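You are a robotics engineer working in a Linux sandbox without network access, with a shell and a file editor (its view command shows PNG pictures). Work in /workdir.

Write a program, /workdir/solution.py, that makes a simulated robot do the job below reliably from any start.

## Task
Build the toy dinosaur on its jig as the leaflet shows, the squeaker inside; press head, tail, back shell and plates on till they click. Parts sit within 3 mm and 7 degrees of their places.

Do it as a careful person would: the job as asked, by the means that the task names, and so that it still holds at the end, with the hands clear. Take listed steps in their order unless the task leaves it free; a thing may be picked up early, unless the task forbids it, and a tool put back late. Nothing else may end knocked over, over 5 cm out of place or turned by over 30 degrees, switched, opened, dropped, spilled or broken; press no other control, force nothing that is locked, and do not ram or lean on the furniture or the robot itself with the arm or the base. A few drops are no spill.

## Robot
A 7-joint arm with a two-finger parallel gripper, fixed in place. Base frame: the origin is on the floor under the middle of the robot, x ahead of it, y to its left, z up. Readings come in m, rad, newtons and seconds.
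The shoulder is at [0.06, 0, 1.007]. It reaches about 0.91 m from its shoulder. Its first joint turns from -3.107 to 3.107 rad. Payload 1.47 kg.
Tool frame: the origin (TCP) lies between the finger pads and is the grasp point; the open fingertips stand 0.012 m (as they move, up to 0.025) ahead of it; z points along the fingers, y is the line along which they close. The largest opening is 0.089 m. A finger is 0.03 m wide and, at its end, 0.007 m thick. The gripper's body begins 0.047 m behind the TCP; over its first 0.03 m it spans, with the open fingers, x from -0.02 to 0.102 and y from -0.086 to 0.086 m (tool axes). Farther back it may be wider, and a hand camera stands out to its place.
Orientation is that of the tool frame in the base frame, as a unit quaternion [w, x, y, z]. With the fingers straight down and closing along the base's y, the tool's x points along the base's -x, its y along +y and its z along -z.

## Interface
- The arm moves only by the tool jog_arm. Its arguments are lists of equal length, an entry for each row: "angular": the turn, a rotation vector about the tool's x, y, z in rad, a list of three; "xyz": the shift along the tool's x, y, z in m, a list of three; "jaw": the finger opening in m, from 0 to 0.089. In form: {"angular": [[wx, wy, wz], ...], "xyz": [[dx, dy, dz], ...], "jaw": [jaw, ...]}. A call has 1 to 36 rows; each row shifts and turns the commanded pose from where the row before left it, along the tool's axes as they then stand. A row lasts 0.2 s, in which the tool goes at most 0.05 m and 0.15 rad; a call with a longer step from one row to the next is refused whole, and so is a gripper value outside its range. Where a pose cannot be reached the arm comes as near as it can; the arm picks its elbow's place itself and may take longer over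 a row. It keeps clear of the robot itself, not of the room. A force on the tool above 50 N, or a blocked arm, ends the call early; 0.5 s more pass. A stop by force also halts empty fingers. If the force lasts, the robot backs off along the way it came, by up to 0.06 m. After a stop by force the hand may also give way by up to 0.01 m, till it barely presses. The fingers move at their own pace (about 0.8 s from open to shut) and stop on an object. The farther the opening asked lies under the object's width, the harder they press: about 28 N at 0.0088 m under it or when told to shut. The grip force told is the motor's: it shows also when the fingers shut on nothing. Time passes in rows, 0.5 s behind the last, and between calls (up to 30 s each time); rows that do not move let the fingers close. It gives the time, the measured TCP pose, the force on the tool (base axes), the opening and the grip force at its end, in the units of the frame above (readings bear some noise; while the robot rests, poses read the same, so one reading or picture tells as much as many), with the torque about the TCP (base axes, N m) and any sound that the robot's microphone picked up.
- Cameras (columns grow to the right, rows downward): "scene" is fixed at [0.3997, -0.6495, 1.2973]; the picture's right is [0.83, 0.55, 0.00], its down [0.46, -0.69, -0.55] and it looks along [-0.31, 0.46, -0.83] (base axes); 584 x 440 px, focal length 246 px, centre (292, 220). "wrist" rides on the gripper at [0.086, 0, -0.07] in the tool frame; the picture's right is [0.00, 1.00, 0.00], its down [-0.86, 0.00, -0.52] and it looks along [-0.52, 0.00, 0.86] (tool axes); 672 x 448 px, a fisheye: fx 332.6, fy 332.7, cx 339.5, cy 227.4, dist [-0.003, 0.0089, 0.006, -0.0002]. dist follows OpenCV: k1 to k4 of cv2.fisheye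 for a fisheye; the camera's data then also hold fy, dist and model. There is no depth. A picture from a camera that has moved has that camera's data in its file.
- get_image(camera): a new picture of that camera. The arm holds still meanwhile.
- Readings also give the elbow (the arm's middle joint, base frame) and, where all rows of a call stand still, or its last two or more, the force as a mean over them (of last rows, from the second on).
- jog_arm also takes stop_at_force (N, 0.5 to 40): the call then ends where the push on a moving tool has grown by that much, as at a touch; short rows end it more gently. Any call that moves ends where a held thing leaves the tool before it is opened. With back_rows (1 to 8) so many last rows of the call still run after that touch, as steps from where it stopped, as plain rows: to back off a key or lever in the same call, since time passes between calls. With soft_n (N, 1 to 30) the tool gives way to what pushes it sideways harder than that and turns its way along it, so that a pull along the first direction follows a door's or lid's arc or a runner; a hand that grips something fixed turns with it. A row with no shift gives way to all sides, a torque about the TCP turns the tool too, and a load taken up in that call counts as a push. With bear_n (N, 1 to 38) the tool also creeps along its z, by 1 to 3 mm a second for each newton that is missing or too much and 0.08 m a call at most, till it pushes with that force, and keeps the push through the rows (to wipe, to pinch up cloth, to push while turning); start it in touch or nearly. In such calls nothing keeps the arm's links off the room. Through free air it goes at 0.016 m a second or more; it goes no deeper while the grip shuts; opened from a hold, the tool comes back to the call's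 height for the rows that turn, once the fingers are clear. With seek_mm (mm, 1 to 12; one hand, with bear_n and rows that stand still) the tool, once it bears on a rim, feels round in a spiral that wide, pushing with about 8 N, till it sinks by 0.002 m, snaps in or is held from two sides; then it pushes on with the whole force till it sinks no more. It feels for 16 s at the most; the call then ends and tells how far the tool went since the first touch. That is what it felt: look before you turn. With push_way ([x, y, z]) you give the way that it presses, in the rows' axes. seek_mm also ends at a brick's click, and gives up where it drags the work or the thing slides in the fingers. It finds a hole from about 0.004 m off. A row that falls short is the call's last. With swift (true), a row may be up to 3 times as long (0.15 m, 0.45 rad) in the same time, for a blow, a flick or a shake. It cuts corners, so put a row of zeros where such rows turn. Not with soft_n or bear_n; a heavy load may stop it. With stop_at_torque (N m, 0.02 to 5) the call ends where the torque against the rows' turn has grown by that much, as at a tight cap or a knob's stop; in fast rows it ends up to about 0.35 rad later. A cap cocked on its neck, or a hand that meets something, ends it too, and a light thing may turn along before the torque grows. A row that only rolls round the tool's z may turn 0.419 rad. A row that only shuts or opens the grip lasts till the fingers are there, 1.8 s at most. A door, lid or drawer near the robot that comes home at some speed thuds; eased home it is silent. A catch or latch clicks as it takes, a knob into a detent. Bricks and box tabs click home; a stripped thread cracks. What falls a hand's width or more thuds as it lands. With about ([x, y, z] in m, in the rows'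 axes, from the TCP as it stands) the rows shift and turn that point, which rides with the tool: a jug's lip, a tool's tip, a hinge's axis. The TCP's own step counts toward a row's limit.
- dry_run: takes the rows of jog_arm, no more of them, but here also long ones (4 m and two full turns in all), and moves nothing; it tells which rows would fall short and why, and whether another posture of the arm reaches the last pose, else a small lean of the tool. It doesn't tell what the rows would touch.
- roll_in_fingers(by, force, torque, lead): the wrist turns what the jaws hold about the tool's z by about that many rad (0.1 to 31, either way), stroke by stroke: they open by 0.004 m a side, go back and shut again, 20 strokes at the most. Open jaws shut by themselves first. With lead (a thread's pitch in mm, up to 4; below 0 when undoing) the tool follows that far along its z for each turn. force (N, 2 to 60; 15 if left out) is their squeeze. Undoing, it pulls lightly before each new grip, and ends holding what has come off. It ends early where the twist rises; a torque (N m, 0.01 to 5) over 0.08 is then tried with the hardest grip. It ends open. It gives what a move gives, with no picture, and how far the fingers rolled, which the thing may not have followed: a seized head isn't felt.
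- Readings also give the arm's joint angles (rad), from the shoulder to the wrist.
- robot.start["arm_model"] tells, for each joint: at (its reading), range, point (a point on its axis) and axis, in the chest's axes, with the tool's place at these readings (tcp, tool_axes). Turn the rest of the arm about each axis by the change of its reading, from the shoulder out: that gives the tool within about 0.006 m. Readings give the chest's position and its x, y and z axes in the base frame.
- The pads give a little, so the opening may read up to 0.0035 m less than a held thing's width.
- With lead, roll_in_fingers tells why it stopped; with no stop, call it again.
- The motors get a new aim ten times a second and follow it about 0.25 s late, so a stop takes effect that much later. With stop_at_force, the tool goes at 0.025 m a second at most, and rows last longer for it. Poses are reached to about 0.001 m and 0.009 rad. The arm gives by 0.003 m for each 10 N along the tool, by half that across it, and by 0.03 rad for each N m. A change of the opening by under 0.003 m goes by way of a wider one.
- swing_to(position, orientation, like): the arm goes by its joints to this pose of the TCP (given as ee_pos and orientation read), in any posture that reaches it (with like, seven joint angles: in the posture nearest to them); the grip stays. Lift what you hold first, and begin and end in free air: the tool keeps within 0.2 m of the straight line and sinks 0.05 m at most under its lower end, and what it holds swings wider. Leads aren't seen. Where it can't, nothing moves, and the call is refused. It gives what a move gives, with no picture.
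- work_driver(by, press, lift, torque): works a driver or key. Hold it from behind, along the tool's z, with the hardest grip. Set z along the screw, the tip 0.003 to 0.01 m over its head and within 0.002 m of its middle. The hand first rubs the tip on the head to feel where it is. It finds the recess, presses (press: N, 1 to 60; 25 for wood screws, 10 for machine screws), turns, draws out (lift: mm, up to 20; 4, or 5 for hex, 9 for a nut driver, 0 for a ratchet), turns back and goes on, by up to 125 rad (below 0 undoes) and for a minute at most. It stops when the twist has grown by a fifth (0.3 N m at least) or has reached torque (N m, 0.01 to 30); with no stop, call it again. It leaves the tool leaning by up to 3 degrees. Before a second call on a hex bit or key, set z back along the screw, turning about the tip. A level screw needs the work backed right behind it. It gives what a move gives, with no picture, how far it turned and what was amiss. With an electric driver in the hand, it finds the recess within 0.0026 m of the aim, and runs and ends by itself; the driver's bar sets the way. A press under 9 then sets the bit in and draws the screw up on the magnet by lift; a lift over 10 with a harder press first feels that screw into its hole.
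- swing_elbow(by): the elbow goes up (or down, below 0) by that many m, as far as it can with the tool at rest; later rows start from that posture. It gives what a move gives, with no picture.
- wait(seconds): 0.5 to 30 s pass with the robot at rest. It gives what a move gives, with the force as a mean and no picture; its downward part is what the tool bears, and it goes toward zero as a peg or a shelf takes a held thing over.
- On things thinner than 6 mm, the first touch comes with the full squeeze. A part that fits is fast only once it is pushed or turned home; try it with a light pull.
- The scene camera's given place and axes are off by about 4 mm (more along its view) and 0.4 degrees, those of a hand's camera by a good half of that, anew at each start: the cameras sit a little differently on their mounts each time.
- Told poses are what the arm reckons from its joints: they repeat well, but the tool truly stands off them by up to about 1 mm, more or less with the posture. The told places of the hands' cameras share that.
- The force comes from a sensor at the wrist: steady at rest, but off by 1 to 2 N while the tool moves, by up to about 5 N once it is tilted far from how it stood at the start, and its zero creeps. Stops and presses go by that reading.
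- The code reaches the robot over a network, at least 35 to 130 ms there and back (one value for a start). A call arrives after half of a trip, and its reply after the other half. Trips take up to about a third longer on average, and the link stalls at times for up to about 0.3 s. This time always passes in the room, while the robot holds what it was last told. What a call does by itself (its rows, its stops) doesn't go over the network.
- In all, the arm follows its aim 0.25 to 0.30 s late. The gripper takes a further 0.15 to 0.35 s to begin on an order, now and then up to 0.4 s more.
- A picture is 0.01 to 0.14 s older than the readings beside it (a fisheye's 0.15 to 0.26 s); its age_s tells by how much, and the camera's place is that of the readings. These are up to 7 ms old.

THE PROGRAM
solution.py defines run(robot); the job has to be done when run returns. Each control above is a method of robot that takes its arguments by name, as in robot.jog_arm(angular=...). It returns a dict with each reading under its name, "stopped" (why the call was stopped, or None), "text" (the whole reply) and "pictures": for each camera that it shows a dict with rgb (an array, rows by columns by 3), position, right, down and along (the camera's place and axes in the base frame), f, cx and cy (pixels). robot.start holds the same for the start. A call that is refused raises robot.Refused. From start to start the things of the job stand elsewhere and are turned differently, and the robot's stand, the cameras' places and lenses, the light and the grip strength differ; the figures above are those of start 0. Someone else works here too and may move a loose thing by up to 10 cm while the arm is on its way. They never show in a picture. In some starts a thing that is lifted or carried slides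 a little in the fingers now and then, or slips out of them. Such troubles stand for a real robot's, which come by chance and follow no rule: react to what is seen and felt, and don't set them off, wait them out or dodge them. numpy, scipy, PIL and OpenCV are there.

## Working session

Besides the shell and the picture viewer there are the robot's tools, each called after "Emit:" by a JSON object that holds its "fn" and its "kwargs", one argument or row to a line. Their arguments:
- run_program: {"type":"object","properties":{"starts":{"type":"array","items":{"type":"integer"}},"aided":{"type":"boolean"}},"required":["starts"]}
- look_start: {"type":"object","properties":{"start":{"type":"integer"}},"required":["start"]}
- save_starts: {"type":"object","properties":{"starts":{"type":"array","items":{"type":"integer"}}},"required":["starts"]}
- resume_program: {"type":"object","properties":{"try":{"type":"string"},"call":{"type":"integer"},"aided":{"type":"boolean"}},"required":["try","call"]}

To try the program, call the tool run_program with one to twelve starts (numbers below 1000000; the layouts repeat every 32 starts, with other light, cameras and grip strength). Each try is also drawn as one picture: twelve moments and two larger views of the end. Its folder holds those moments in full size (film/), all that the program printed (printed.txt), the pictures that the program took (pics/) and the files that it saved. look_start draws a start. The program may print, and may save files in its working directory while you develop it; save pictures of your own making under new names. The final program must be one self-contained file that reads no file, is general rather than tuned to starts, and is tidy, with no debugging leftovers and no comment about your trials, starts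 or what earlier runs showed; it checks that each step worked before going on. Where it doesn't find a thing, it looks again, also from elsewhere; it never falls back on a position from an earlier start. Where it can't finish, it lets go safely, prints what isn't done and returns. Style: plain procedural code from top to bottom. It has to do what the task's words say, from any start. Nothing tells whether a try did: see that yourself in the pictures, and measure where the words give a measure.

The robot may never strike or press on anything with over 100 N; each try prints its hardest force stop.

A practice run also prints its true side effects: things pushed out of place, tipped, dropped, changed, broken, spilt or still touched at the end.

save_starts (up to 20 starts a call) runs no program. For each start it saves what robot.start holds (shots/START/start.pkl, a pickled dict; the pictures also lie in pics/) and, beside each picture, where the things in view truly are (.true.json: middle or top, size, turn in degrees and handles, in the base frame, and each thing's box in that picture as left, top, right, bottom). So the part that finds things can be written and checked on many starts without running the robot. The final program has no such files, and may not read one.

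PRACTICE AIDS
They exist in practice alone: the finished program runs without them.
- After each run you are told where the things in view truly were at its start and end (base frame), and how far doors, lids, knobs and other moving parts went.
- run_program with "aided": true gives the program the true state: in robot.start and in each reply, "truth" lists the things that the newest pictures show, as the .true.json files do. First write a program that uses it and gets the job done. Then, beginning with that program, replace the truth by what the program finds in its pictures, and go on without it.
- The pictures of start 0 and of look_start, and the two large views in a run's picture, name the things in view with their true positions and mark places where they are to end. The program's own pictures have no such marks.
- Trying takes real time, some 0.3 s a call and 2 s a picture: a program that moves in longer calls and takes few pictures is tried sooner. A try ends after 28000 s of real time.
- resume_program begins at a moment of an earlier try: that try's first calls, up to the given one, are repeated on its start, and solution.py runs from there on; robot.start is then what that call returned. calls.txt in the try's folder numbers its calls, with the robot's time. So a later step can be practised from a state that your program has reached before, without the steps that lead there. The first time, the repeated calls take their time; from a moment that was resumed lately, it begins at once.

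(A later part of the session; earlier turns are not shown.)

```bash
cd /workdir && cat src/i_plan.py
```

```text
# ---------------------------------------------------------------- choosing a grip that suits both ends of a move

def clears_own_part(shape, grip):
    """Whether a held part touches the hand with the pads alone."""
    distances = box_distances(carry(grip["in_hand"], shape["skin"][::2]), hand_boxes(grip["width"] + 3 * MM))
    return distances[0].min() > 0 and distances[1:].min() > 2 * MM


def waist(part, x, half):
    """The points of a part's surface (in its own frame) that lie within half of x along it, all in mm."""
    skin = part["shape"]["skin"] / MM
    return skin[np.abs(skin[:, 0] - x) < half]


def level_grips(part):
    """Grips as in GRIPS, straight across a long part that has rolled over."""
    roll, found = roll_of(part["T"]), []
    for x in WAISTS.get(part["kind"], ()) if abs(roll) > 0.4 else ():
        points = waist(part, x, 6)
        found.append((5, 0, -np.degrees(roll), x, (points[:, 2].min() + points[:, 2].max()) / 2,
                      np.ptp(points @ [0, np.cos(roll), -np.sin(roll)]), (9, 5, 3)))
    return found


def grips_for(part):
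    """All ways to hold a part, the best first. Each gives the part's pose in the tool's frame."""
    kind, found = part["kind"], []
    for cost, spin, roll, x, z, width, depths in GRIPS[kind] + level_grips(part):
        for flip in (0,) if kind in ROUND + TWO_WAY and not roll else (0, 180):
            for tilt in range(-90, 91, 15):
                axes = Rotation.from_euler("XZY", [roll, spin + flip, tilt], degrees=True).as_matrix() @ downward(0)
                for rank, depth in enumerate(depths):
                    for side in (0, 3, -3, 5.5, -5.5, 8, -8, 10, -10, 12, -12):
                        pinch = np.array([side * MM, 0, tip_reach(width * MM) - depth * MM])
                        found.append({"in_hand": pose(pinch - axes.T @ [x * MM, 0, z * MM], axes.T), "width": width * MM, "pinch": pinch,
                                      "style": cost, "cost": cost + 0.7 * (tilt / 45) ** 2 + 0.5 * rank + 1.5 * (side / 12) ** 2})
    return sorted(found, key=lambda grip: grip["cost"])


def alike_poses(kind, T):
    """The poses in which a part is the same as in this one."""
    if kind in ROUND and lean(T) > 0.05:
        T = pose(T[:3, 3], np.column_stack([np.cross(unit(np.cross(UP, T[:3, 2])), T[:3, 2]), unit(np.cross(UP, T[:3, 2])), T[:3, 2]]))
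    count = 24 if kind in ROUND else 2 if kind in TWO_WAY else 1
    return [T @ flat_pose(0, 0, 0, 2 * np.pi * k / count) for k in range(count)]


def site(point, part, held):
    """What the hand and the arm have to keep clear of when they work on a part at a point."""
    return {"cloud": surroundings(point, [part]), "sky": skyline([part] * held), "low_sky": skyline([part], least=0.015),
            "free": not held and not on_toy(part)}


def stance(T, width, margins, least, where, load, dearest):
    """The best way for the arm to come straight down to a tool pose, with the widest opening that has room there."""
    slant = np.arccos(-T[2, 2].clip(-1, 1))
    options = sorted(postures(T), key=posture_cost) if slant < 1.6 and dearest > 0 and floor_room(T, width) > least else []
    if not options or 0.8 * slant ** 2 + posture_cost(options[0]) > dearest:
        return None
    shut, rooms = clearance(T, width, where["cloud"]), []
    for margin, cost in margins if shut > least else ():
        room = min(clearance(shifted(T, lift * UP), width + 2 * margin, where["cloud"]) for lift in (0, 0.012, 0.035))
        if room > least:
            rooms.append((cost + 3 * ramp(-min(room, shut), -least - 0.004, -least) ** 2, margin))
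        if room > least + 0.004:
            break
    for posture in options if rooms else ():
        cost, margin = min(rooms)
        arm = arm_cloud(T, posture["elbow"], posture["wrist"])
        lift = 0.003 - headroom(where["sky"], np.vstack([hand_cloud(width + 2 * margin), load]), T, posture["elbow"], posture["wrist"])
        if lift < 0.18 and np.all(arm[:, 2] > where["low_sky"][map_cells(arm)]):
            above = nearest_posture(shifted(T, lift * UP), posture["joints"])
            if above and np.abs(above["joints"] - posture["joints"]).max() < 0.5 + 3 * lift:
                cost += 0.8 * slant ** 2 + max(posture_cost(posture), posture_cost(above)) + 5 * max(0, lift - 0.08)
                return {"tool": T, "above": shifted(T, lift * UP), "joints": above["joints"], "opening": width + 2 * margin, "cost": cost}
    return None


def best_stance(tools, joints, dearest, *details):
    best = None
    for T in sorted(tools, key=lambda T: abs(wrap(heading(T) - bearing(T[:3, 3])))):
        found = stance(T, *details, dearest)
        if found and found["cost"] + 0.05 * np.abs(found["joints"] - joints).max() < dearest:
            best = dict(found, cost=found["cost"] + 0.05 * np.abs(found["joints"] - joints).max())
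            dearest = best["cost"] - 0.15
            if dearest < 0.05:
                break
    return best


def plan_pick(part, grip, where, dearest):
    """The best stance for picking a part up. One that is free to turn also comes into line between pads that are askew."""
    margins, up, best = ((7 * MM, 0), (4.5 * MM, 0.5), (3 * MM, 1.5)), part["T"][2, :3], None
    askew = [(0, [(0, 0, 0)], margins)]
    if part["kind"] in PLATES and floor_under(part["T"][None, :3, 3])[0] < part["T"][2, 3] + 5 * MM:
        if lean(part["T"]) < 0.2 and grip["style"] == 0:
            askew += [(2.5, [(0, 0, 0.25), (0, 0, -0.25)], margins[:1]),
                      (5, [(roll, 0, yaw) for roll in (0.2, -0.2) for yaw in (0.25, -0.25)], margins[:1])]
        elif lean(part["T"]) > 1:
            askew += [(cost, [up * yaw, -up * yaw], margins[:1]) for cost, yaw in ((3, 0.2), (7, 0.4))]
    elif part["kind"] in WAISTS and where["free"]:
        askew += [(cost, [up * yaw, -up * yaw], ((margin * MM, 0),)) for cost, yaw, margin in ((6, 0.3, 10), (9, 0.55, 14.5))]
    pinch = pose(carry(inverse(grip["in_hand"]), grip["pinch"]))
    for cost, turns, margins in askew:
        tools = [part["T"] @ pinch @ pose(R=turn(by)) @ inverse(part["T"] @ pinch) @ T @ inverse(grip["in_hand"])
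                 for T in alike_poses(part["kind"], part["T"]) for by in turns]
        found = best_stance(tools, state["joints"], dearest - cost, grip["width"], margins, 0.8 * MM, where, np.zeros((0, 3)))
        if found:
            dearest = found["cost"] + cost
            best = dict(found, cost=dearest)
    return best


def plan_place(part, grip, goals, where, joints, dearest):
    """The best stance for setting a part that is held so at one of the goals."""
    load, best = carry(grip["in_hand"], part["shape"]["skin"][::4]), None
    in_socket = carry(goals[0], part["shape"]["skin"])[:, 2].min() > state["table_height"] + 5 * MM
    for high, cost in LET_GO.get(part["kind"], ((0, 0),)) if in_socket else LET_GO_ON_TABLE:
        tools = [shifted(T, UP * high * MM) @ inverse(grip["in_hand"]) for goal in goals for T in alike_poses(part["kind"], goal)]
        found = best_stance(tools, joints, dearest - cost, grip["width"], ((4 * MM, 0), (2 * MM, 0.3)), -0.3 * MM, where, load)
        if found:
            dearest = found["cost"] + cost
            best = dict(found, cost=dearest, goal=shifted(found["tool"] @ grip["in_hand"], -UP * high * MM))
    return best


def plan_move(part, goals, dearest, picks, styles=np.inf):
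    """The cheapest grip with which the part can be both picked up and set at one of the goals; None if there is none.

    picks keeps the stances for picking the part up from one call to the next.
    """
    source, target, best = site(middle_of(part), part, False), site(goals[0][:3, 3], part, True), None
    for number, grip in enumerate(grips_for(part)):
        left = dearest - grip["cost"]
        if left < 0.3:
            break
        if grip["style"] <= styles:
            if number not in picks:
                picks[number] = clears_own_part(part["shape"], grip) and plan_pick(part, grip, source, 14)
            pick = picks[number]
            place = pick and plan_place(part, grip, goals, target, pick["joints"], left - pick["cost"])
            if place:
                dearest = grip["cost"] + pick["cost"] + place["cost"]
                best = {"grip": grip, "pick": pick, "place": place, "cost": dearest}
    return best


def free_spot(part):
    """A place on the table in easy reach, with room round it, to set a part down."""
    free = (skyline([part], least=0.015) < state["table_height"] + 0.016).astype(np.uint8)
    grid = map_points(z=state["table_height"])
    room = cv2.distanceTransform(free * on_table(grid).astype(np.uint8), cv2.DIST_L2, 5) * CELL - part["shape"]["radius"]
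    out = np.linalg.norm((grid - state["shoulder"])[..., :2], axis=2)
    liking = np.minimum(room, 0.09) - 0.3 * np.abs(out - 0.45) - 0.03 * np.linalg.norm(grid - middle_of(part), axis=2)
    return grid.reshape(-1, 3)[liking.argmax()]


def set_down(part, R, spot):
    """The poses in which a part that is turned by R rests on a spot, facing all ways."""
    return [resting(part["shape"], turn(UP * yaw) @ R, spot, spot[2]) for yaw in np.radians(np.arange(0, 360, 30))]


def stopovers(part):
    """Ways to put a part down so as to grip it anew: a name, what is then left to pay, the poses, and what bears it."""
    kind, shape, spot = part["kind"], part["shape"], free_spot(part)
    found = []
    for board in things("board") if kind in PLATES else ():
        for slot in (board["T"] @ pose(np.array([x, RAIL_Y, 8]) * MM) for fits, x, _ in RAIL_SLOTS if fits == kind):
            if not any(np.linalg.norm((middle_of(other) - slot[:3, 3])[:2]) < 0.015 for other in things(*PLATES)):
                found.append(("slot", 4 + 100 * max(0, np.linalg.norm((slot[:3, 3] - state["shoulder"])[:2]) - 0.69), [slot], [board]))
    found.append(("upright", 14 if kind in PLATES else 3.5, set_down(part, np.eye(3), spot)[:1 if kind in ROUND else 12], []))
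    lying = [("lying", 7 if kind in ROUND else 12, turn([0, -np.pi / 2, 0]) @ turn(UP * np.pi / 2))] if kind in ROUND + PLATES else []
    for name, left, R in lying + ([("edge", 6, turn([0, np.radians(-PLATE_EDGE), 0]))] if kind in PLATES else []):
        found.append((name, left, [resting(shape, turn(UP * (bearing(spot) + aside)) @ R, spot, spot[2]) for aside in (0, -0.6, 0.6)], []))
    if kind in ("belly", "back") and abs(roll_of(part["T"])) > 0.4:
        for left, tipped in ((5, (0, 0.5, 0)), (7, (0, 0.9, 0)), (8, (0.5, 0, 0))):
            found.append(("tipped", left, set_down(part, turn(tipped), spot) + set_down(part, turn(np.negative(tipped)), spot), []))
    return found + [("as it is", 16, set_down(part, part["T"][:3, :3], spot), [])]


def plan_roll(part):
    """A stance and a level stroke with which the shut fingertips roll a head or a tail back toward its foot."""
    T, skin = part["T"], skin_of(part)
    points = carry(T, waist(part, WAISTS[part["kind"]][0], 7) * MM)
    top, where = np.append(points.mean(0)[:2], points[:, 2].max()), site(middle_of(part), part, False)
    others = cKDTree(where["cloud"][where["cloud"][:, 2] > skin[:, 2].min() + 2.5 * MM, :3])
    across = unit(np.cross(UP, T[:3, 0]))
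    for way in (way for way in (across, -across) if way @ T[:3, 2] < 0.35 and where["free"]):
        rolled = np.vstack([skin + far * way for far in (0.01, 0.02)])
        if np.ptp(floor_under(rolled)) > 0 or others.query(rolled, distance_upper_bound=3 * MM)[0].min() < 1:
            continue
        for tilt in (0, 0.35, -0.35):
            for R in (turn(way * tilt) @ downward(np.arctan2(way[1], way[0]) + yaw) for yaw in (0, np.pi)):
                tool = pose(top - 11 * MM * way - R[:, 2] * (tip_reach(0) + 7 * MM * abs(tilt)), R)
                stances = [stance(shifted(tool, far * way), 0, ((0, 0),), 2 * MM, where, np.zeros((0, 3)), 3) for far in (0, ROLL_STROKE)]
                if all(stances):
                    return dict(stances[0], stroke=ROLL_STROKE * way)
    return None


def plan_step(part, goals):
    """The next move for a part: straight to a goal or to a stopover, where that is too hard or the part lies on the toy."""
    picks = {}
    best = None if on_toy(part) else plan_move(part, goals, 16, picks, styles=3)
    for name, left, poses, bearers in stopovers(part) if not best or best["cost"] > 4.5 else ():
        left += 8 * part["stops"].count(name)
        move = plan_move(part, poses, (best["cost"] if best else 45) - left, picks)
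        if move:
            best = dict(move, cost=move["cost"] + left, bearers=bearers, stop=name)
    return best


def plan_press(part):
    """A stance for pressing on a part's top with the shut fingertips."""
    top, where = part["T"] @ pose(UP * SOCKETS[part["kind"]][2] * MM), site(middle_of(part), part, False)
    for tilt in (0, 0.3):
        for side in (0, 5, -5, 9, -9):
            tip = np.array([side * MM, 3 * MM * (part["kind"] in PLATES), tip_reach(0) - abs(tilt) * (15 - side) * MM])
            turns = [turn(UP * (heading(top) + yaw)) @ turn([0, -tilt, 0]) @ downward(0) for yaw in np.radians(np.arange(0, 360, 30))]
            found = best_stance([pose(top[:3, 3] - R @ tip, R) for R in turns], state["joints"], 2.5, 0, ((0, 0),), 0, where, np.zeros((0, 3)))
            if found:
                return found
    return None
```

```bash
cd /workdir && cat src/j_handle.py src/z_run.py
```

```text
# ---------------------------------------------------------------- handling a part

def holding():
    return state["gap"] > 3 * MM


def has_stayed(part):
    """Whether a last picture from above still shows the part where it was seen; its pose is refined by that."""
    view, screens, doubt = take_view(), members(things("board", "tray") + toy()), [0.001] * 3 + [0.02] * 3
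    shown = contour(part["shape"], part["T"], view, screens)["length"] > 40
    if shown and part["failures"] < 2 and fit(members([part]), [view], doubt, screens=screens)[1] < 0.4:
        return False
    part["T"] = fit(members([part]), state["last_views"] + [view], doubt, widths=(2, 1.5, 1, 1), screens=screens)[0] @ part["T"]
    return True


def come_down(tool, opening):
    """Lowers the open fingers round a part; for a grip near the floor they feel for that. Returns the pose reached."""
    slide(shifted(tool, UP * (state["tool"][2, 3] - tool[2, 3])))
    room = floor_room(tool, opening)
    if slide(shifted(tool, UP * 4 * MM), stride=0.005, stop_at_force=5)["stopped"]:
        return None
    if room < 2.5 * MM and push_down(6 * MM + room, 3):
        error = floor_room(state["tool"], opening)
        if error > 3 * MM:
            return None
        tool = shifted(tool, UP * error)
        slide(tool, rest=1)
    elif slide(tool, stride=0.002, rest=1, stop_at_force=4)["stopped"] and state["tool"][2, 3] > tool[2, 3] + 2.5 * MM:
        return None
    return tool


def pick_up(part, grip, pick):
    """Grips a part and lifts it. Tells whether the hand holds it."""
    set_jaw(pick["opening"])
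    before = middle_of(part)
    if not travel(pick["above"], pick["joints"]) or not has_stayed(part):
        return False
    tool = come_down(shifted(pick["tool"], middle_of(part) - before), pick["opening"])
    if tool is not None:
        set_jaw(0)
        if abs(state["gap"] - grip["width"]) < 2.5 * MM:
            aside = (carry(inverse(state["tool"]) @ tool, grip["pinch"]) - grip["pinch"]) * [1, 0, 1]
            state["held"], part["in_hand"], part["pinch"] = part, shifted(grip["in_hand"], aside), grip["pinch"]
        else:
            set_jaw(max(pick["opening"], state["gap"] + 6 * MM))
    slide(shifted(state["tool"], UP * 0.02), stride=0.008)
    slide(shifted(state["tool"], UP * (pick["above"][2, 3] - state["tool"][2, 3])))
    return state["held"] is not None and holding()


def measure_in_hand(part, view, screens):
    """Finds the held part between the fingers, also where it has slid or swung."""
    T, across, pinch = state["tool"] @ part["in_hand"], state["tool"][:3, 1], carry(state["tool"], part["pinch"])
    level = unit(np.cross(UP, across))
    axes = np.column_stack([level, across, np.cross(level, across)])
    down, best = axes[:, 2] * -np.sign(axes[2, 2]), (0.3, T)
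    twist = T[:3, 1] if part["kind"] in PLATES and abs(T[:3, 1] @ across) < 0.5 else None
    rounds = ([(0, slid, 0 * across) for slid in (0, 3, 6, 9, 12)],
              [(0, slid, 0 * across) for slid in (-4, -8)] + [(aside, slid, 0 * across) for aside in (-8, -4, 4, 8) for slid in (0, 4, 8)]
              + [(0, slid, angle * twist) for slid in (0, 4) for angle in (-0.24, -0.12, 0.12, 0.24) if twist is not None],
              [(0, slid, angle * across) for slid in (0, 5, 10) for angle in (-0.6, -0.45, -0.3, -0.15, 0.15, 0.3, 0.45, 0.6)])
    for guessed in rounds:
        for aside, slid, swung in guessed:
            start = pose(pinch + (aside * level + slid * down) * MM, turn(swung)) @ pose(-pinch) @ T
            odd = bool(aside or swung.any())
            moved = odd or slid != 0
            doubt = np.array([0.0008 + 0.001 * odd, 0.0004, 0.001 + 0.001 * moved, 0.008, 0.015 + 0.04 * moved, 0.015])
            if twist is not None:
                doubt[[1, 3, 5]] += 0.0005, 0.04, 0.04
            motion, quality = fit([(part["shape"], start)], [view], doubt, axes, (5, 3, 2, 1.5, 1, 1), screens)
            placed = carry(start @ inverse(T), pinch)
            strain = max(0, np.linalg.norm(carry(motion, placed) - placed) / MM - 1.5)
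            best = max(best, (quality - 0.05 * moved - 0.05 * odd - 0.08 * strain, motion @ start), key=lambda found: found[0])
        if best[0] > 0.48:
            break
    part["in_hand"] = inverse(state["tool"]) @ best[1]
    return best[0]


def locate(group, views, screens):
    """How far things that are joined stand off from where they were taken to be; None if the views don't show them."""
    others = members(thing for thing in toy() if not any(thing is other for other in group))
    for widths, doubt in (((5, 3, 2, 1.5, 1, 1), 0.001), ((16, 11, 7, 5, 3, 2, 1.5, 1, 1), 0.008)):
        motion, quality = fit(members(group), views, [doubt, doubt, 0.0006, 0.001, 0.001, 10 * doubt], widths=widths, screens=others + screens)
        if quality > 0.5:
            return motion
    return None


def aim(part, goal, bearers):
    """Measures the held part and its goal in one picture. Returns the goal as seen; None if it isn't there."""
    view = take_view()
    if not holding():
        return None
    measure_in_hand(part, view, members(bearers))
    motion = locate(bearers, [view], [(part["shape"], state["tool"] @ part["in_hand"])]) if bearers else np.eye(4)
    return None if motion is None else motion @ goal


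def short_of(part, goal):
    """How far the held part is above its goal."""
    return (state["tool"] @ part["in_hand"])[2, 3] - goal[2, 3]


def hover(part, goal, height, aside=(0, 0)):
    """Brings the part over its goal, or a little aside (mm along and across the camera's line). Tells whether it was free to go."""
    across = unit(state["tool"][:3, 1] * [1, 1, 0])
    T = shifted(goal, UP * height + (aside[0] * np.cross(across, UP) + aside[1] * across) * MM) @ inverse(part["in_hand"])
    if slide(T, stride=0.005, rest=1, stop_at_force=5)["stopped"]:
        slide(shifted(state["tool"], UP * 8 * MM), stride=0.004)
        return False
    return True


def push_in(part, goal, clicks):
    """Lowers the held part from just over its socket. Tells whether it went in. A head or tail is only started on its post."""
    inside, before = SOCKETS[part["kind"]][1] * MM, state["clicks"]
    if part["kind"] in ON_POSTS:
        push_down(short_of(part, goal) - LET_GO[part["kind"]][0][0] * MM, 4)
        return short_of(part, goal) < inside
    for force in (3, 5, 8):
        if not push_down(short_of(part, goal) + 9 * MM, force) or not holding():
            return False
        short = short_of(part, goal)
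        if state["clicks"] > before:
            return True
        if short < 1.2 * MM and not clicks or force > 3 and short > inside:
            break
    return short < inside


def set_in(part, goal, seen, bearers):
    """Sets the held part into its socket, feeling round where it meets the rim. Returns its pose there, or None."""
    entry, clicks = SOCKETS[part["kind"]][0] * MM, part["kind"] in CLICKING and bearers[0]["kind"] != "board"
    blocked = 0
    for aside in FEELERS:
        blocked += not hover(part, seen, entry + 6 * MM)
        seen = aim(part, goal, bearers)
        if seen is None or blocked > 2:
            break
        if hover(part, seen, entry + 4 * MM, aside) and push_in(part, seen, clicks):
            return seen
        slide(shifted(state["tool"], UP * max(0, entry + 6 * MM - short_of(part, seen))), stride=0.004)
    return None


def let_go(part, T, opening, away):
    """Opens the fingers and draws the hand away, out of reach of the part."""
    set_jaw(max(opening, state["gap"] + 4.5 * MM))
    state["held"], part["T"], part["sure"], part["fitted"] = None, T, False, False
    slide(shifted(state["tool"], away), stride=0.008)
    rise()


def deliver(part, place, bearers):
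    """Carries the held part to where it goes, sets it there and lets go. Tells whether all that went well."""
    seen = aim(part, place["goal"], bearers) if travel(place["above"], place["joints"]) and holding() else None
    if seen is None:
        return False
    hover(part, seen, short_of(part, seen))
    if bearers:
        seen = set_in(part, place["goal"], seen, bearers)
    elif hover(part, seen, 16 * MM):
        push_down(short_of(part, seen) + 12 * MM, 2.5)
    if seen is None or not holding():
        return False
    let_go(part, seen, place["opening"], UP * 0.02 if bearers else -0.03 * state["tool"][:3, 2])
    return True


def give_up(part):
    """Frees the hand after a move that went wrong: it sets the part down (and returns True), or notes where it fell."""
    if holding():
        rise()
        measure_in_hand(part, take_view(), [])
        spot, grip = free_spot(part), {"in_hand": part["in_hand"], "width": state["gap"]}
        for R in (np.eye(3), part["T"][:3, :3], (state["tool"] @ part["in_hand"])[:3, :3]):
            place = holding() and plan_place(part, grip, set_down(part, R, spot), site(spot, part, True), state["joints"], 20)
            if place and deliver(part, place, []):
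                return True
    part["T"] = state["tool"] @ part["in_hand"]
    state.update(held=None, things=things(but=[part]), lost_at=np.append(middle_of(part)[:2], state["table_height"] + 0.015))
    slide(shifted(state["tool"], UP * 0.02))
    rise()
    return False


def roll_over(part, stance):
    """Rolls a part along under the shut fingertips."""
    set_jaw(0)
    if travel(stance["above"], stance["joints"]):
        slide(shifted(stance["tool"], UP * 6 * MM), stride=0.005, stop_at_force=4)
        if push_down(10 * MM, 1.5):
            slide(shifted(state["tool"], stance["stroke"]), stride=0.003, stop_at_force=14)
        rise()
    part.update(sure=False, fitted=False, looks=0)


def press(part):
    """Presses a part home with the shut fingertips, harder each time, till it clicks."""
    stance, before = plan_press(part), state["clicks"]
    set_jaw(0)
    if stance and travel(stance["above"], stance["joints"]):
        slide(shifted(stance["tool"], UP * 12 * MM), stride=0.005, stop_at_force=4)
        for force in (3, 6, 9, 12, 16)[:5 if part["kind"] in ON_POSTS + ("back",) else 2]:
            if not push_down(state["tool"][2, 3] - stance["tool"][2, 3] + 9 * MM, force) or state["clicks"] != before:
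                break
        rise()


# ---------------------------------------------------------------- the job

def set_up(robot):
    note(robot.start)
    picture = robot.start["pictures"]["wrist"]
    state.update(robot=robot, jaw=WIDE_OPEN, mount_fix=np.eye(4), mat=mat_colour(picture["rgb"]), calibrated=False,
                 shapes=build_shapes(), things=[], held=None, last_seen=None, last_views=[], lost_at=None, upset=False,
                 arm={name: np.array(value) for name, value in robot.start["arm_model"].items()},
                 chest=np.array(robot.start["chest position"]), mount=inverse(state["tool"]) @ told_camera(picture))
    state["shoulder"] = state["chest"] + state["arm"]["point"][0]
    state["table_height"] = state["shoulder"][2] - SHOULDER_HEIGHT
    state["places"] = [{"step": step, "kind": kind, "on": bearer, "offset": flat_pose(x * MM, y * MM, z * MM, np.radians(yaw)),
                        "part": None, "failures": 0} for step, kind, bearer, x, y, z, yaw in PLACES]


def survey():
    """Finds the table, what stands on it and which way the jig points, and corrects the camera on the jig."""
    for _ in range(3):
        views = first_look()
        if not views:
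            break
        find_big_things(views)
        near = []
        for tilts in ((0,), (0,), (0,), (0.6, -0.4, 0.35)) if things("jig") else ():
            near += filter(None, [look_at(things("jig")[0]["T"][:3, 3], near, 0.22, tilts)])
        if len(near) > 1 and calibrate(near):
            for view in views + near:
                view["open"] = open_pixels(view)
            jig = things("jig")[0]
            jig["T"] = right_way_round("jig", jig["T"], near)[0]
            for thing in things("tray", "board", "leaflet"):
                thing["T"] = fit_flat(thing["kind"], thing["T"], views)[0]
            find_parts(views, state["table"][:3, 3], 0.72, False)
            return True
        state["mount_fix"] = np.eye(4)
    return False


def searches(kind):
    """Ever wider ways to look for a part that isn't where it was; each turn of the loop does one."""
    set_jaw(WIDE_OPEN)
    yield find_parts(overview(travel), state["table"][:3, 3], 0.72, False)
    for x, y in ((0, 0.07), (0.09, 0.03), (0, -0.07), (-0.09, -0.03)):
        yield inspect(carry(things("jig")[0]["T"], [x, y, 0.025]), kind, 0.1)
    depth, width = state["table_size"] - 0.13
    for x in np.linspace(-depth, depth, 3):
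        for y in np.linspace(-width, width, 5):
            yield inspect(carry(state["table"], [x, y, 0.015]), kind, 0.17)


def promise(thing, kind):
    """How much a loose thing is worth going to for a part of this kind; one that lies on the jig comes first."""
    near_jig = thing["quality"] > 0.6 and over_jig(middle_of(thing))
    return (thing["likeness"].get(kind, 0) + (thing["kind"] == kind) * (0.3 + 0.8 * near_jig) + 0.1 * (thing is state["last_seen"])
            + (0.2 if thing["sure"] else -0.1 * thing["looks"]) - 0.25 * thing["failures"])


def find(kind):
    """A loose part of this kind, just seen from close by; None if there is none to be found."""
    wider, least, colour = searches(kind), 0.55, state["shapes"][kind]["colour"]
    for _ in range(70):
        if state["lost_at"] is not None:
            point, state["lost_at"] = state["lost_at"], None
            inspect(point, kind, 0.16)
            state["last_seen"] = None
        likely = [thing for thing in loose(*PARTS_BY_COLOUR[colour]) if not thing["sure"] and thing["looks"] == 0
                  or thing["kind"] == kind and (thing["looks"] < 2 or thing["fitted"] and thing["quality"] > least)]
        if not likely:
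            if next(wider, False) is False:
                if least == 0:
                    break
                least = 0
            continue
        part = max(likely, key=lambda thing: promise(thing, kind))
        if part is state["last_seen"] and part["kind"] == kind and (part["sure"] or part["looks"] > 1):
            return part
        point, known = middle_of(part), part["sure"] or not part["fitted"] and part["quality"] > 0.55
        part["fitted"] = False
        seen = inspect(point, kind)
        if seen is None or np.linalg.norm(middle_of(seen) - point) > 0.03:
            part["looks"] += 1
            state["lost_at"] = point if known else None
    return None


def bearers_of(place):
    """What a place is on, with the parts already built beside it."""
    beside = [other["part"] for other in state["places"] if other["on"] == place["on"] and other["part"] and other is not place]
    return [thing for thing in toy() if thing["kind"] == place["on"]] + beside


def goal_of(place):
    return bearers_of(place)[0]["T"] @ place["offset"]


def filled(*kinds):
    return [place for place in state["places"] if place["part"] and (not kinds or place["kind"] in kinds)]


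def all_clicked():
    return state["clicks"] >= len(filled(*CLICKING))


def look_over(point, bearers, screens):
    """Two pictures of a point on the toy. The toy's pose is corrected by what they show of the bearers."""
    set_jaw(WIDE_OPEN)
    views = []
    for _ in range(2):
        views += filter(None, [look_at(point, views, 0.18)])
    motion = locate(bearers, views, screens)
    for thing in toy() if motion is not None else ():
        thing["T"] = motion @ thing["T"]
    return views


def colour_shown(shape, T, views, screens):
    """The share of a part's outline that has the part's colour just inside it."""
    inside = [np.zeros(1)]
    for view in views:
        line = contour(shape, T, view, screens)
        inside.append(sample(view["maps"][shape["colour"]], line["uv"] - 3 * line["normal"])[line["outline"]])
    return np.concatenate(inside).mean()


def sits(part, place, views):
    """How a part sits: "home", "near" enough to be pressed home, or "away". Its pose is brought up to date."""
    kind, shape, goal = part["kind"], part["shape"], goal_of(place)
    screens, swing, found = members(thing for thing in toy() if thing is not part), 0.002 / shape["radius"], []
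    for high in (0, 3, 7):
        start = shifted(goal, UP * high * MM)
        motion, quality = fit([(shape, start)], views, [0.002] * 3 + [swing] * 3, widths=(5, 3, 2, 1.5, 1, 1), screens=screens)
        found.append((quality - 0.01 * high, motion @ start))
    quality, T = max(found, key=lambda match: match[0])
    off = (carry(T, shape["middle"]) - carry(goal, shape["middle"])) / MM
    askew = lean(inverse(goal) @ T) if kind in ROUND else np.linalg.norm(turn_vector(inverse(goal) @ T))
    slack = 2 if kind in CLICKING else 1
    if (quality < 0.45 or np.linalg.norm(off[:2]) > 2.5 * slack or abs(off[2]) > 9 or askew > 0.2 * slack
            or colour_shown(shape, T, views, screens) < 0.3 or kind in MARKS and mark_seen(kind, T, views) < -0.5 and not part["built"]):
        return "away"
    part["T"] = flat_pose(*T[:3, 3], heading(T))
    return "home" if np.linalg.norm(off) < 2.3 and askew < 0.09 else "near"


def check(place):
    """Looks at a part in its place and presses it where it isn't home. One that is elsewhere counts as loose again."""
    part = place["part"]
    for presses in range(3):
        verdict = sits(part, place, look_over(middle_of(part), bearers_of(place), members([part])))
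        if verdict == "home" or verdict == "near" and part["kind"] in CLICKING and all_clicked():
            return
        if verdict == "away" and presses:
            break
        if verdict == "near" and presses < 2:
            press(part)
    place.update(part=None, failures=place["failures"] + 1)
    part.update(built=False, sure=False, fitted=False, looks=0)
    state["lost_at"] = middle_of(part)


def occupy(place, part):
    """Counts a part as built in, presses it till it clicks and checks it. Parts that rode along on it keep their places."""
    place["part"], part["built"] = part, True
    for rider in filled():
        if rider["step"] > place["step"] and things(rider["on"]):
            rider["part"]["T"] = goal_of(rider)
    if part["kind"] in CLICKING and not all_clicked():
        press(part)
    check(place)


def look_over_toy():
    jig, top = things("jig")[0], max(thing["T"][2, 3] for thing in toy())
    return look_over(np.append(jig["T"][:2, 3], top + 0.015), [jig], [])


def after_fall(kind):
    """Looks whether a part has fallen onto the toy, or even into its place."""
    views = look_over_toy()
    for place in [place for place in state["places"] if place["kind"] == kind and place["part"] is None]:
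        part = new_thing(kind, goal_of(place))
        if sits(part, place, views) != "away":
            state["things"].append(part)
            state["lost_at"] = None
            return occupy(place, part)
    if any(part["kind"] == kind and part["sure"] and over_jig(middle_of(part))
           for part in find_parts(views, middle_of(things("jig")[0]), 0.13, True, kind)):
        state["lost_at"] = None


def review(step):
    """Checks all that can be seen of the toy as far as it is built, since one part may have disturbed another."""
    views, state["upset"] = look_over_toy(), False
    for place in filled():
        if place["step"] <= step and not filled(COVERED_BY.get(place["kind"])) and sits(place["part"], place, views) != "home":
            check(place)
    for place in filled(*CLICKING)[::-1]:
        if place["step"] == step and not all_clicked():
            press(place["part"])


def fill(places):
    """Makes one move toward filling one of these places, which all take the same kind of part."""
    part = find(places[0]["kind"])
    if part and state["upset"] and not on_toy(part):
        return review(places[0]["step"])
    plan = part and plan_step(part, [goal_of(place) for place in places])
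    state.update(last_seen=None, clicks=min(state["clicks"], len(filled(*CLICKING))))
    if not plan:
        places[0]["failures"] += 1 if part else MOST_FAILURES
        if part:
            part["failures"] += 1
            state["things"] = things(but=[thing for thing in loose() if over_jig(middle_of(thing)) and thing is not part])
        return
    place = min(places, key=lambda place: np.linalg.norm(goal_of(place)[:3, 3] - plan["place"]["goal"][:3, 3]))
    state["upset"] = on_toy(part)
    if not (pick_up(part, plan["grip"], plan["pick"]) and deliver(part, plan["place"], plan.get("bearers", bearers_of(place)))):
        place["failures"] += 1
        part["failures"] += 1
        if state["held"]:
            state["upset"] = True
            if not give_up(part):
                after_fall(part["kind"])
    elif "stop" in plan:
        place["failures"] += 0.25
        part.update(stops=part["stops"] + (plan["stop"],), failures=-1, looks=0)
    else:
        occupy(place, part)


def build():
    """Fills the places in the leaflet's order. The toy is reviewed after each step of several parts."""
    for _ in range(MOST_MOVES):
        empty = [place for place in state["places"] if place["part"] is None]
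        if not empty or empty[0]["failures"] >= MOST_FAILURES:
            return
        fill([place for place in empty if place is empty[0] or place["kind"] == empty[0]["kind"] == "leg"])
        places = [place for place in state["places"] if place["step"] == empty[0]["step"]]
        if (len(places) > 1 or state["upset"]) and all(place["part"] for place in places):
            review(empty[0]["step"])


def run(robot):
    set_up(robot)
    if not survey():
        print("Not done: the jig was not found.")
        return
    build()
    set_jaw(WIDE_OPEN)
    travel(*overlook(bearing(state["tool"][:3, 3]), 0.5))
    missing = [place["kind"] for place in state["places"] if place["part"] is None]
    if missing:
        print("Not done, not in place:", ", ".join(missing))
    elif not all_clicked():
        print("All parts are in place, but not every click was heard.")
    else:
        print("The dinosaur is built.")
```

```bash
cd /workdir && cat src/c_vision.py src/d_arm.py
```

```text
# ---------------------------------------------------------------- pictures

def project(view, points):
    """Pixels of points given in the fisheye camera's own frame."""
    radial = np.hypot(points[..., 0], points[..., 1]) + 1e-12
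    t = np.arctan2(radial, points[..., 2])
    k = view["dist"]
    bent = t * (1 + t ** 2 * (k[0] + t ** 2 * (k[1] + t ** 2 * (k[2] + t ** 2 * k[3]))))
    return points[..., :2] * (bent / radial)[..., None] * view["focal"] + view["centre"]


def camera_of(view):
    return view["told"] @ state["mount_fix"]


def pixels(view, points):
    return project(view, carry(inverse(camera_of(view)), points))


def sight_lines(view, uv):
    """Base-frame directions of the rays through these pixels."""
    xy = (np.asarray(uv, float) - view["centre"]) / view["focal"]
    bent = np.linalg.norm(xy, axis=-1, keepdims=True) + 1e-12
    k, t = view["dist"], bent
    for _ in range(6):
        t = bent / (1 + t ** 2 * (k[0] + t ** 2 * (k[1] + t ** 2 * (k[2] + t ** 2 * k[3]))))
    return np.concatenate([xy / bent * np.sin(t), np.cos(t)], -1) @ camera_of(view)[:3, :3].T


def at_height(view, uv, z):
    rays, eye = sight_lines(view, uv), camera_of(view)[:3, 3]
    return eye + rays * ((z - eye[2]) / np.minimum(rays[..., 2:], -1e-3))


def sample(image, uv):
    flat = np.asarray(uv, np.float32).reshape(-1, 2)
    padded = np.zeros((-(-len(flat) // 256) * 256 + 256, 2), np.float32)
    padded[:len(flat)] = flat
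    values = cv2.remap(image, padded.reshape(-1, 256, 2), None, cv2.INTER_LINEAR)
    return values.reshape((-1,) + image.shape[2:])[:len(flat)].reshape(uv.shape[:-1] + image.shape[2:])


def ramp(x, low, high):
    return np.clip((x - low) / (high - low), 0, 1).astype(np.float32)


def log_colours(rgb, blur):
    logs = np.log(cv2.GaussianBlur(rgb.astype(np.float32), (0, 0), blur) + 6)
    return logs[..., 0] - logs[..., 1], logs[..., 2] - logs[..., 1], logs[..., 1]


def mat_colour(rgb):
    """The commonest greenish colour of a picture: that of the table mat."""
    red, blue, level = log_colours(rgb, 2.0)
    green = (red + blue < -0.22) & (red < -0.03) & (blue < 0.03) & (level > 3.9)
    if green.mean() < 0.03:
        return None
    counts, a, b = np.histogram2d(red[green], blue[green], 50, [[-0.9, 0.1], [-0.9, 0.1]])
    i, j = np.unravel_index(cv2.GaussianBlur(counts, (0, 0), 1.0).argmax(), counts.shape)
    near = green & (np.hypot(red - a[i] - 0.01, blue - b[j] - 0.01) < 0.06)
    return np.array([np.median(red[near]), np.median(blue[near]), np.median(level[near])])


def against_mat(rgb, mat):
    """Each pixel's log colour less that of the mat around it, which follows the light across the picture."""
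    logs = np.dstack(log_colours(rgb, 0.8))
    small = cv2.resize(logs, None, fx=0.25, fy=0.25, interpolation=cv2.INTER_AREA)
    field = np.zeros_like(small) + np.float32(mat)
    for _ in range(4):
        weight = (ramp(-np.linalg.norm((small - field)[..., :2], axis=2), -0.09, -0.04) * ramp(small[..., 2], 3.3, 3.8))[..., None]
        near, far = ([cv2.GaussianBlur(image, (0, 0), blur) for image in (weight * small, weight[..., 0])] for blur in (8, 25))
        field = (near[0] + 0.1 * far[0] + 1e-3 * np.float32(mat)) / (near[1] + 0.1 * far[1] + 1e-3)[..., None]
    return (logs - cv2.resize(field, logs.shape[1::-1])).transpose(2, 0, 1)


def colour_maps(rgb, mat):
    """How much each pixel looks like each material."""
    red, blue, level = against_mat(rgb, mat)
    lit, neutral = ramp(level, -1.7, -1.2), ramp(red + 0.5 * blue, 0.11, 0.16) * ramp(-red, -0.5, -0.38)
    yellow = ramp(-blue, 0.12, 0.28) * ramp(red, 0.08, 0.18) * ramp(-red - 0.9 * blue, -0.35, -0.15)
    orange = ramp(cv2.GaussianBlur(yellow * ramp(red + 0.05 * blue, 0.24, 0.29), (0, 0), 1.5), 0.15, 0.4)
    teal = ramp(blue - 0.2 * red, 0.04, 0.1) * ramp(-red - blue, -0.26, -0.19) * lit
    cream = neutral * ramp(-blue, -0.045, -0.01) * ramp(blue, -0.25, -0.15) * ramp(level, -0.7, -0.4)
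    r, g, b = cv2.GaussianBlur(rgb.astype(np.float32), (0, 0), 0.8).transpose(2, 0, 1)
    glare = ramp(g, 225, 245) * ramp(mat[2], 5.15, 5.25)
    return {
        "red": ramp(red, 0.45, 0.75) * ramp(red + 0.9 * blue, 0.2, 0.4),
        "teal": np.maximum(teal, glare * ramp(b - r, 16, 28) * ramp(b - g, -12, -5)),
        "yellow": yellow,
        "black": np.maximum(ramp(-level, 0.35, 0.7) * ramp(-red, -0.45, -0.3) * (1 - teal), orange),
        "pale": neutral * ramp(level, -0.6, -0.3) * ramp(blue, -0.3, -0.15),
        "cream": np.maximum(cream, glare * ramp(r - b, 4, 10) * ramp(b, 175, 200) * ramp(r - g, -8, -3)),
        "mat": ramp(-np.hypot(red, blue), -0.1, -0.05) * lit,
    }


def open_pixels(view):
    """1 where the picture shows the room, 0 on the hand and outside the lens's circle."""
    height, width = view["rgb"].shape[:2]
    mask = np.zeros((height, width), np.uint8)
    cv2.circle(mask, tuple(int(c) for c in view["centre"]), int(1.03 * view["focal"][0]), 1, -1)
    cv2.rectangle(mask, (0, 0), (width - 1, height - 1), 0, 3)
    for low, high in hand_boxes(view["gap"], 1 * MM if state["calibrated"] else 3.5 * MM)[:SEEN_BOXES]:
        steps = np.stack(np.meshgrid(*np.linspace(low, high, 4).T), -1).reshape(-1, 3)
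        for side in (1, -1):
            uv = pixels(view, carry(view["tool"], steps * [1, side, 1]))
            cv2.fillConvexPoly(mask, cv2.convexHull(uv.astype(np.int32)), 0)
    return mask.astype(np.float32)


def told_camera(picture):
    axes = np.column_stack([picture["right"], picture["down"], picture["along"]])
    return pose(picture["position"], Rotation.from_matrix(axes).as_matrix())


def make_view(picture, tool, gap):
    rgb = picture["rgb"]
    view = {"told": told_camera(picture), "tool": tool, "gap": gap,
            "focal": np.array([picture["f"], picture["fy"]]), "dist": picture["dist"],
            "centre": np.array([picture["cx"], picture["cy"]]), "rgb": rgb}
    seen = mat_colour(rgb)
    if state["mat"] is None:
        state["mat"] = seen
    usual = USUAL_MAT if state["mat"] is None else state["mat"]
    view["maps"] = colour_maps(rgb, seen if seen is not None and np.linalg.norm(seen[:2] - usual[:2]) < 0.1 else usual)
    smooth = cv2.GaussianBlur(rgb.astype(np.float32), (0, 0), 0.6)
    luma = smooth @ np.float32([0.3, 0.59, 0.11])
    view["tones"] = np.dstack([luma, 1.5 * (smooth[..., 0] - luma), 1.5 * (smooth[..., 2] - luma)])
    red, blue, level = log_colours(rgb, 0.6)
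    view["warmth"], view["darkness"] = red - blue, -level
    view["open"] = open_pixels(view)
    return view


# ---------------------------------------------------------------- fitting shapes to the edges in pictures

def hidden(points, eye, triangles, slack=0.8 * MM):
    """Which points have one of the triangles between them and the eye."""
    a, b, c = (triangles - eye).transpose(1, 0, 2)
    planes = np.stack([np.cross(b, c), np.cross(c, a), np.cross(a, b)])
    volume = np.einsum("ij,ij->i", a, planes[0])
    facing = volume < -1e-14
    planes = (planes[:, facing] / volume[facing, None]).astype(np.float32)
    rays = (points - eye).astype(np.float32)
    u, v, w = planes @ rays.T
    nearer = u + v + w > 1 + slack / np.linalg.norm(rays, axis=1)
    return ((np.minimum(np.minimum(u, v), w) > 1e-6) & nearer).any(0)


def behind_hand(view, points):
    into = inverse(view["tool"])
    eye = carry(into, camera_of(view)[:3, 3])
    rays = carry(into, points) - eye
    rays[:, 1] = np.abs(rays[:, 1] + eye[1]) - np.sign(rays[:, 1] + eye[1]) * eye[1]
    eyes = np.tile(eye, (len(rays), 1))
    eyes[:, 1] *= np.sign(carry(into, points)[:, 1])
    boxes = hand_boxes(view["gap"], 0.7 * MM if state["calibrated"] else 3.5 * MM)[:SEEN_BOXES]
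    crossings = (boxes[:, :, None] - eyes) / np.where(np.abs(rays) < 1e-9, 1e-9, rays)
    enter, leave = crossings.min(1).max(2), crossings.max(1).min(2)
    return ((enter < leave) & (enter < 1) & (leave > 0)).any(0)


def contour(shape, T, view, screens=(), spacing=2.5, most=450):
    """Points along the visible edges of a shape, with their pixels and outward normals in the picture."""
    eye = carry(inverse(T), camera_of(view)[:3, 3])
    ends = shape["points"][shape["edges"]]
    facing = np.einsum("ijk,ik->ij", shape["sides"], unit(eye - ends.mean(1)))
    outline = facing[:, 0] * facing[:, 1] < 0
    index = np.flatnonzero(outline | (shape["sharp"] & (facing.max(1) > 0.15)))
    uv = pixels(view, carry(T, ends[index]))
    run = np.concatenate([[0], np.cumsum(np.minimum(np.linalg.norm(uv[:, 1] - uv[:, 0], axis=1), 400))])
    marks = np.arange(spacing / 2, run[-1], max(spacing, run[-1] / most))
    slot = np.searchsorted(run, marks) - 1
    edge, share = index[slot], (marks - run[slot]) / (run[slot + 1] - run[slot])
    points = ends[edge, 0] + share[:, None] * (ends[edge, 1] - ends[edge, 0])
    along = unit(ends[edge, 1] - ends[edge, 0])
    out = unit(np.cross(along, points - eye))
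    out *= np.where(np.einsum("ij,ij->i", out, shape["sides"][edge].sum(1)) < 0, -1, 1)[:, None]
    placed = carry(T, points)
    uv = pixels(view, placed)
    normal = unit(pixels(view, carry(T, points + 1e-4 * along)) - uv)[:, ::-1] * [1, -1]
    aside = pixels(view, carry(T, points + 1e-4 * out)) - uv
    normal *= np.where(np.einsum("ij,ij->i", normal, aside) < 0, -1, 1)[:, None]
    size = np.array(view["rgb"].shape[1::-1])
    keep = np.all((uv > 6) & (uv < size - 7), 1) & (np.linalg.norm(uv - view["centre"], axis=1) < view["focal"][0])
    keep[keep] = ~behind_hand(view, placed[keep])
    keep[keep] = ~hidden(points[keep] + 0.1 * MM * out[keep], eye, shape["triangles"])
    for other, other_T in screens:
        into = inverse(other_T)
        from_eye, middle = carry(into @ T, eye), other["middle"]
        seen = carry(into, placed)
        near = keep & (np.linalg.norm(np.cross(unit(seen - from_eye), middle - from_eye), axis=1) < other["radius"])
        if near.any():
            keep[near] = ~hidden(seen[near], from_eye, other["triangles"], 0.3 * MM)
    return {"points": placed[keep], "uv": uv[keep], "normal": normal[keep], "outline": outline[edge[keep]],
            "colour": shape["colour"], "length": keep.sum() * max(spacing, run[-1] / most)}


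def edge_scores(view, line, reach):
    """How well each step along each contour point's normal looks like the shape's edge."""
    steps = np.arange(-reach - 3, reach + 3.01, 0.5)
    spots = line["uv"][:, None] + steps[:, None] * line["normal"][:, None]
    tangent = (line["normal"][:, ::-1] * [1, -1])[:, None]
    tones = sum(sample(view["tones"], spots + k * tangent) for k in (-1, 0, 1)) / 3
    slope = np.linalg.norm(tones[:, 2:] - tones[:, :-2], axis=2)[:, 5:-5]
    scaled = slope / (tones[:, 6:-6, 0] + 40)
    score = scaled ** 2 / (scaled ** 2 + 0.035 ** 2)
    if line["colour"] in ("teal", "red"):
        match = sample(view["maps"][line["colour"]], spots)
        inner, outer = (match[:, :-12] + match[:, 2:-10]) / 2, (match[:, 12:] + match[:, 10:-2]) / 2
        score = score * np.where(line["outline"][:, None], (0.3 + 0.7 * inner) * (1 - 0.5 * outer), 0.8)
    return steps[6:-6], slope, score


def match_edges(view, line, width):
    """For each contour point, how far along its normal the likeliest edge lies, and a weight."""
    steps, slope, score = edge_scores(view, line, np.ceil(2.2 * width + 1))
    peak = (slope[:, 1:-1] >= slope[:, :-2]) & (slope[:, 1:-1] > slope[:, 2:])
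    liking = peak * score[:, 1:-1] * np.exp(-0.5 * (steps[1:-1] / width) ** 2)
    best, rows = liking.argmax(1) + 1, np.arange(len(slope))
    a, b, c = slope[rows, best - 1], slope[rows, best], slope[rows, best + 1]
    offset = steps[best] + 0.25 * np.clip((c - a) / np.maximum(2 * b - a - c, 1e-6), -1, 1)
    return offset, score[rows, best] * (liking.max(1) > 0)


def pixel_rates(view, line, pivot):
    """How the contour points move along their normals for shifts along, and turns about, the pivot frame's axes."""
    by_place = np.column_stack([np.einsum("ij,ij->i", pixels(view, line["points"] + 1e-5 * axis) - line["uv"], line["normal"])
                                for axis in np.eye(3)]) / 1e-5
    by_turn = np.cross(line["points"] - pivot[:3, 3], by_place)
    return np.hstack([by_place @ pivot[:3, :3], by_turn @ pivot[:3, :3]])


def nudge(pivot, x):
    """The base-frame motion that shifts by x[:3] and turns by x[3:] in the pivot frame."""
    return pivot @ pose(x[:3], turn(x[3:6])) @ inverse(pivot)


def fit(members, views, spread, axes=np.eye(3), widths=(4, 2.5, 1.5, 1, 1), screens=(), start=None, calibrate=False):
    """Moves a rigid group of (shape, pose) onto the edges in the views.

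    spread is the doubt in the given pose: three shifts and three turns along the axes. Each view may be off by a
    little on its own, most of all in depth; with calibrate the camera's mount is corrected too. Returns the motion
    and the share of the contour that lies on an edge.
    """
    pivot = pose(carry(members[0][1], members[0][0]["middle"]), axes)
    doubt = np.concatenate([spread, MOUNT_DOUBT if calibrate else np.full(6, 1e-9), np.tile(VIEW_DOUBT, len(views))])
    sights = [turn(shortest_turn(UP, unit(camera_of(view)[:3, 3] - pivot[:3, 3]))) for view in views]
    x, mount, quality = np.zeros(len(doubt)), state["mount_fix"], 0.0
    if start is not None:
        begun = inverse(pivot) @ start @ pivot
        x[:6] = np.concatenate([begun[:3, 3], turn_vector(begun)])
    for width in widths:
        rates, offsets, weights, shares = [], [], [], []
        for k, view in enumerate(views):
            motion = shifted(nudge(pivot, x), sights[k] @ x[12 + 3 * k:15 + 3 * k])
            placed = [(shape, motion @ T) for shape, T in members]
            lines = [contour(shape, T, view, placed[:i] + placed[i + 1:] + list(screens)) for i, (shape, T) in enumerate(placed)]
            count = sum(len(line["uv"]) for line in lines)
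            for line in (line for line in lines if len(line["uv"])):
                offset, weight = match_edges(view, line, width)
                rate = np.zeros((len(offset), len(x)))
                rate[:, :6] = pixel_rates(view, line, pose(carry(motion, pivot[:3, 3]), axes))
                rate[:, 12 + 3 * k:15 + 3 * k] = rate[:, :3] @ axes.T @ sights[k]
                if calibrate:
                    rate[:, 6:12] = -pixel_rates(view, line, camera_of(view))
                rates.append(rate)
                offsets.append(offset)
                weights.append(weight)
                shares.append(np.full(len(offset), min(1, 40 / count)))
        if sum(map(len, offsets)) < 12:
            return np.eye(4), 0.0
        rate, offset, weight, share = (np.concatenate(v) for v in (rates, offsets, weights, shares))
        step, scaled = np.zeros(len(x)), rate * doubt
        for _ in range(5):
            miss = offset - rate @ step
            trust = weight * share / (1 + (miss / (0.45 * width)) ** 2) / (0.15 + 0.1 * width) ** 2
            step = doubt * np.linalg.solve(scaled.T @ (scaled * trust[:, None]) + np.eye(len(x)),
                                           scaled.T @ (trust * offset) - x / doubt)
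        x += step
        quality = np.mean(ramp(weight, 0.1, 0.35) * np.exp(-0.5 * ((offset - rate @ step) / 0.7) ** 2))
        if calibrate:
            state["mount_fix"] = mount @ pose(x[6:9], turn(x[9:12]))
    return nudge(pivot, x), quality


# ---------------------------------------------------------------- the arm's and the hand's shape

def tip_reach(gap):
    """How far the fingertips stand ahead of the TCP at this opening."""
    return np.sqrt(0.055 ** 2 - (gap / 2 - 0.009) ** 2) - 0.0297


def hand_boxes(gap, grow=0.0):
    """Boxes (lowest and highest corner, tool frame) round the half of the hand with y above 0."""
    y, z = gap / 2 / MM, tip_reach(gap) / MM
    boxes = np.array([
        [(-15, y, z - 40), (15, y + 7, z)],
        [(-11, y + 7, z - 42), (11, y + 14, z - 7)],
        [(-15, y + 2, z - 56), (15, y + 19, z - 38)],
        [(-11, y + 12, z - 70), (11, y + 35, z - 47)],
        [(-15, min(y + 2, y / 2 + 8), -60), (15, max(y + 14, 26), z - 50)],
        [(-20, -1, -77), (20, 52, -47)],
        [(-31, -1, -105), (31, 54, -77)],
        [(-39, -1, -150), (39, 54, -105)],
        [(-14, 40, -100), (14, y + 42, z - 55)],
        [(70, -1, -102), (114, 18, -60)],
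        [(30, -1, -140), (100, 8, -85)],
        [(-47, -1, -300), (47, 58, -150)]]) * MM
    return boxes + grow * np.array([[-1], [1]])


def arm_at(joints):
    """The tool's pose, the elbow and the wrist for these joint angles."""
    model = state["arm"]
    T, places = pose(state["chest"]), []
    for angle, point, axis in zip(joints - model["at"], model["point"], model["axis"]):
        places.append(carry(T, point))
        R = turn(unit(axis) * angle)
        T = T @ pose(point - R @ point, R)
    return T @ pose(model["tcp"], model["tool_axes"].T), places[3], places[5]


def postures(T):
    """The elbow-up postures that reach a tool pose, each as joint angles, elbow, wrist and the reach to spare."""
    x, y, z = T[:3, :3].T
    angles = np.arange(-3.05, 3.06, 0.1)

    def solve(roll):
        offset = np.cos(roll)[:, None] * x - np.sin(roll)[:, None] * y
        wrist = T[:3, 3] - HAND_LENGTH * z - WRIST_OFFSET * offset - state["shoulder"]
        span = np.linalg.norm(wrist, axis=1)
        rise, out = np.arcsin(wrist[:, 2] / span), unit(wrist * [1, 1, 0])
        upper = rise + np.arccos(np.clip((UPPER_ARM ** 2 + span ** 2 - FOREARM ** 2) / (2 * UPPER_ARM * span), -1, 1))
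        fore = rise - np.arccos(np.clip((FOREARM ** 2 + span ** 2 - UPPER_ARM ** 2) / (2 * FOREARM * span), -1, 1)) - FOREARM_BEND
        return wrist, span, out, upper, fore, np.cos(fore)[:, None] * out + np.sin(fore)[:, None] * UP, offset

    *_, forearm, offset = solve(angles)
    skew = np.einsum("ij,ij->i", forearm, np.cross(z, offset))
    at = np.flatnonzero(skew[:-1] * skew[1:] < 0)
    rolls = angles[at] + 0.1 * skew[at] / (skew[at] - skew[at + 1])
    found = []
    for roll, wrist, span, out, upper, fore, forearm, offset in zip(rolls, *solve(rolls)):
        level, hinge = np.cross(UP, out), np.cross(offset, z)
        lift = np.pi / 2 - upper - UPPER_ARM_BEND
        joints = np.array([np.arctan2(out[1], out[0]), lift, 0, np.pi / 2 - lift - fore,
                           np.arctan2(np.cross(level, hinge) @ forearm, level @ hinge),
                           np.arctan2(forearm @ offset, forearm @ z), roll])
        low, high = state["arm"]["range"].T
        if span < UPPER_ARM + FOREARM and np.all((joints > low + 0.05) & (joints < high - 0.05)):
            elbow = state["shoulder"] + UPPER_ARM * (np.cos(upper) * out + np.sin(upper) * UP)
            found.append({"joints": joints, "elbow": elbow, "wrist": wrist + state["shoulder"], "spare": UPPER_ARM + FOREARM - span})
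    return found
```

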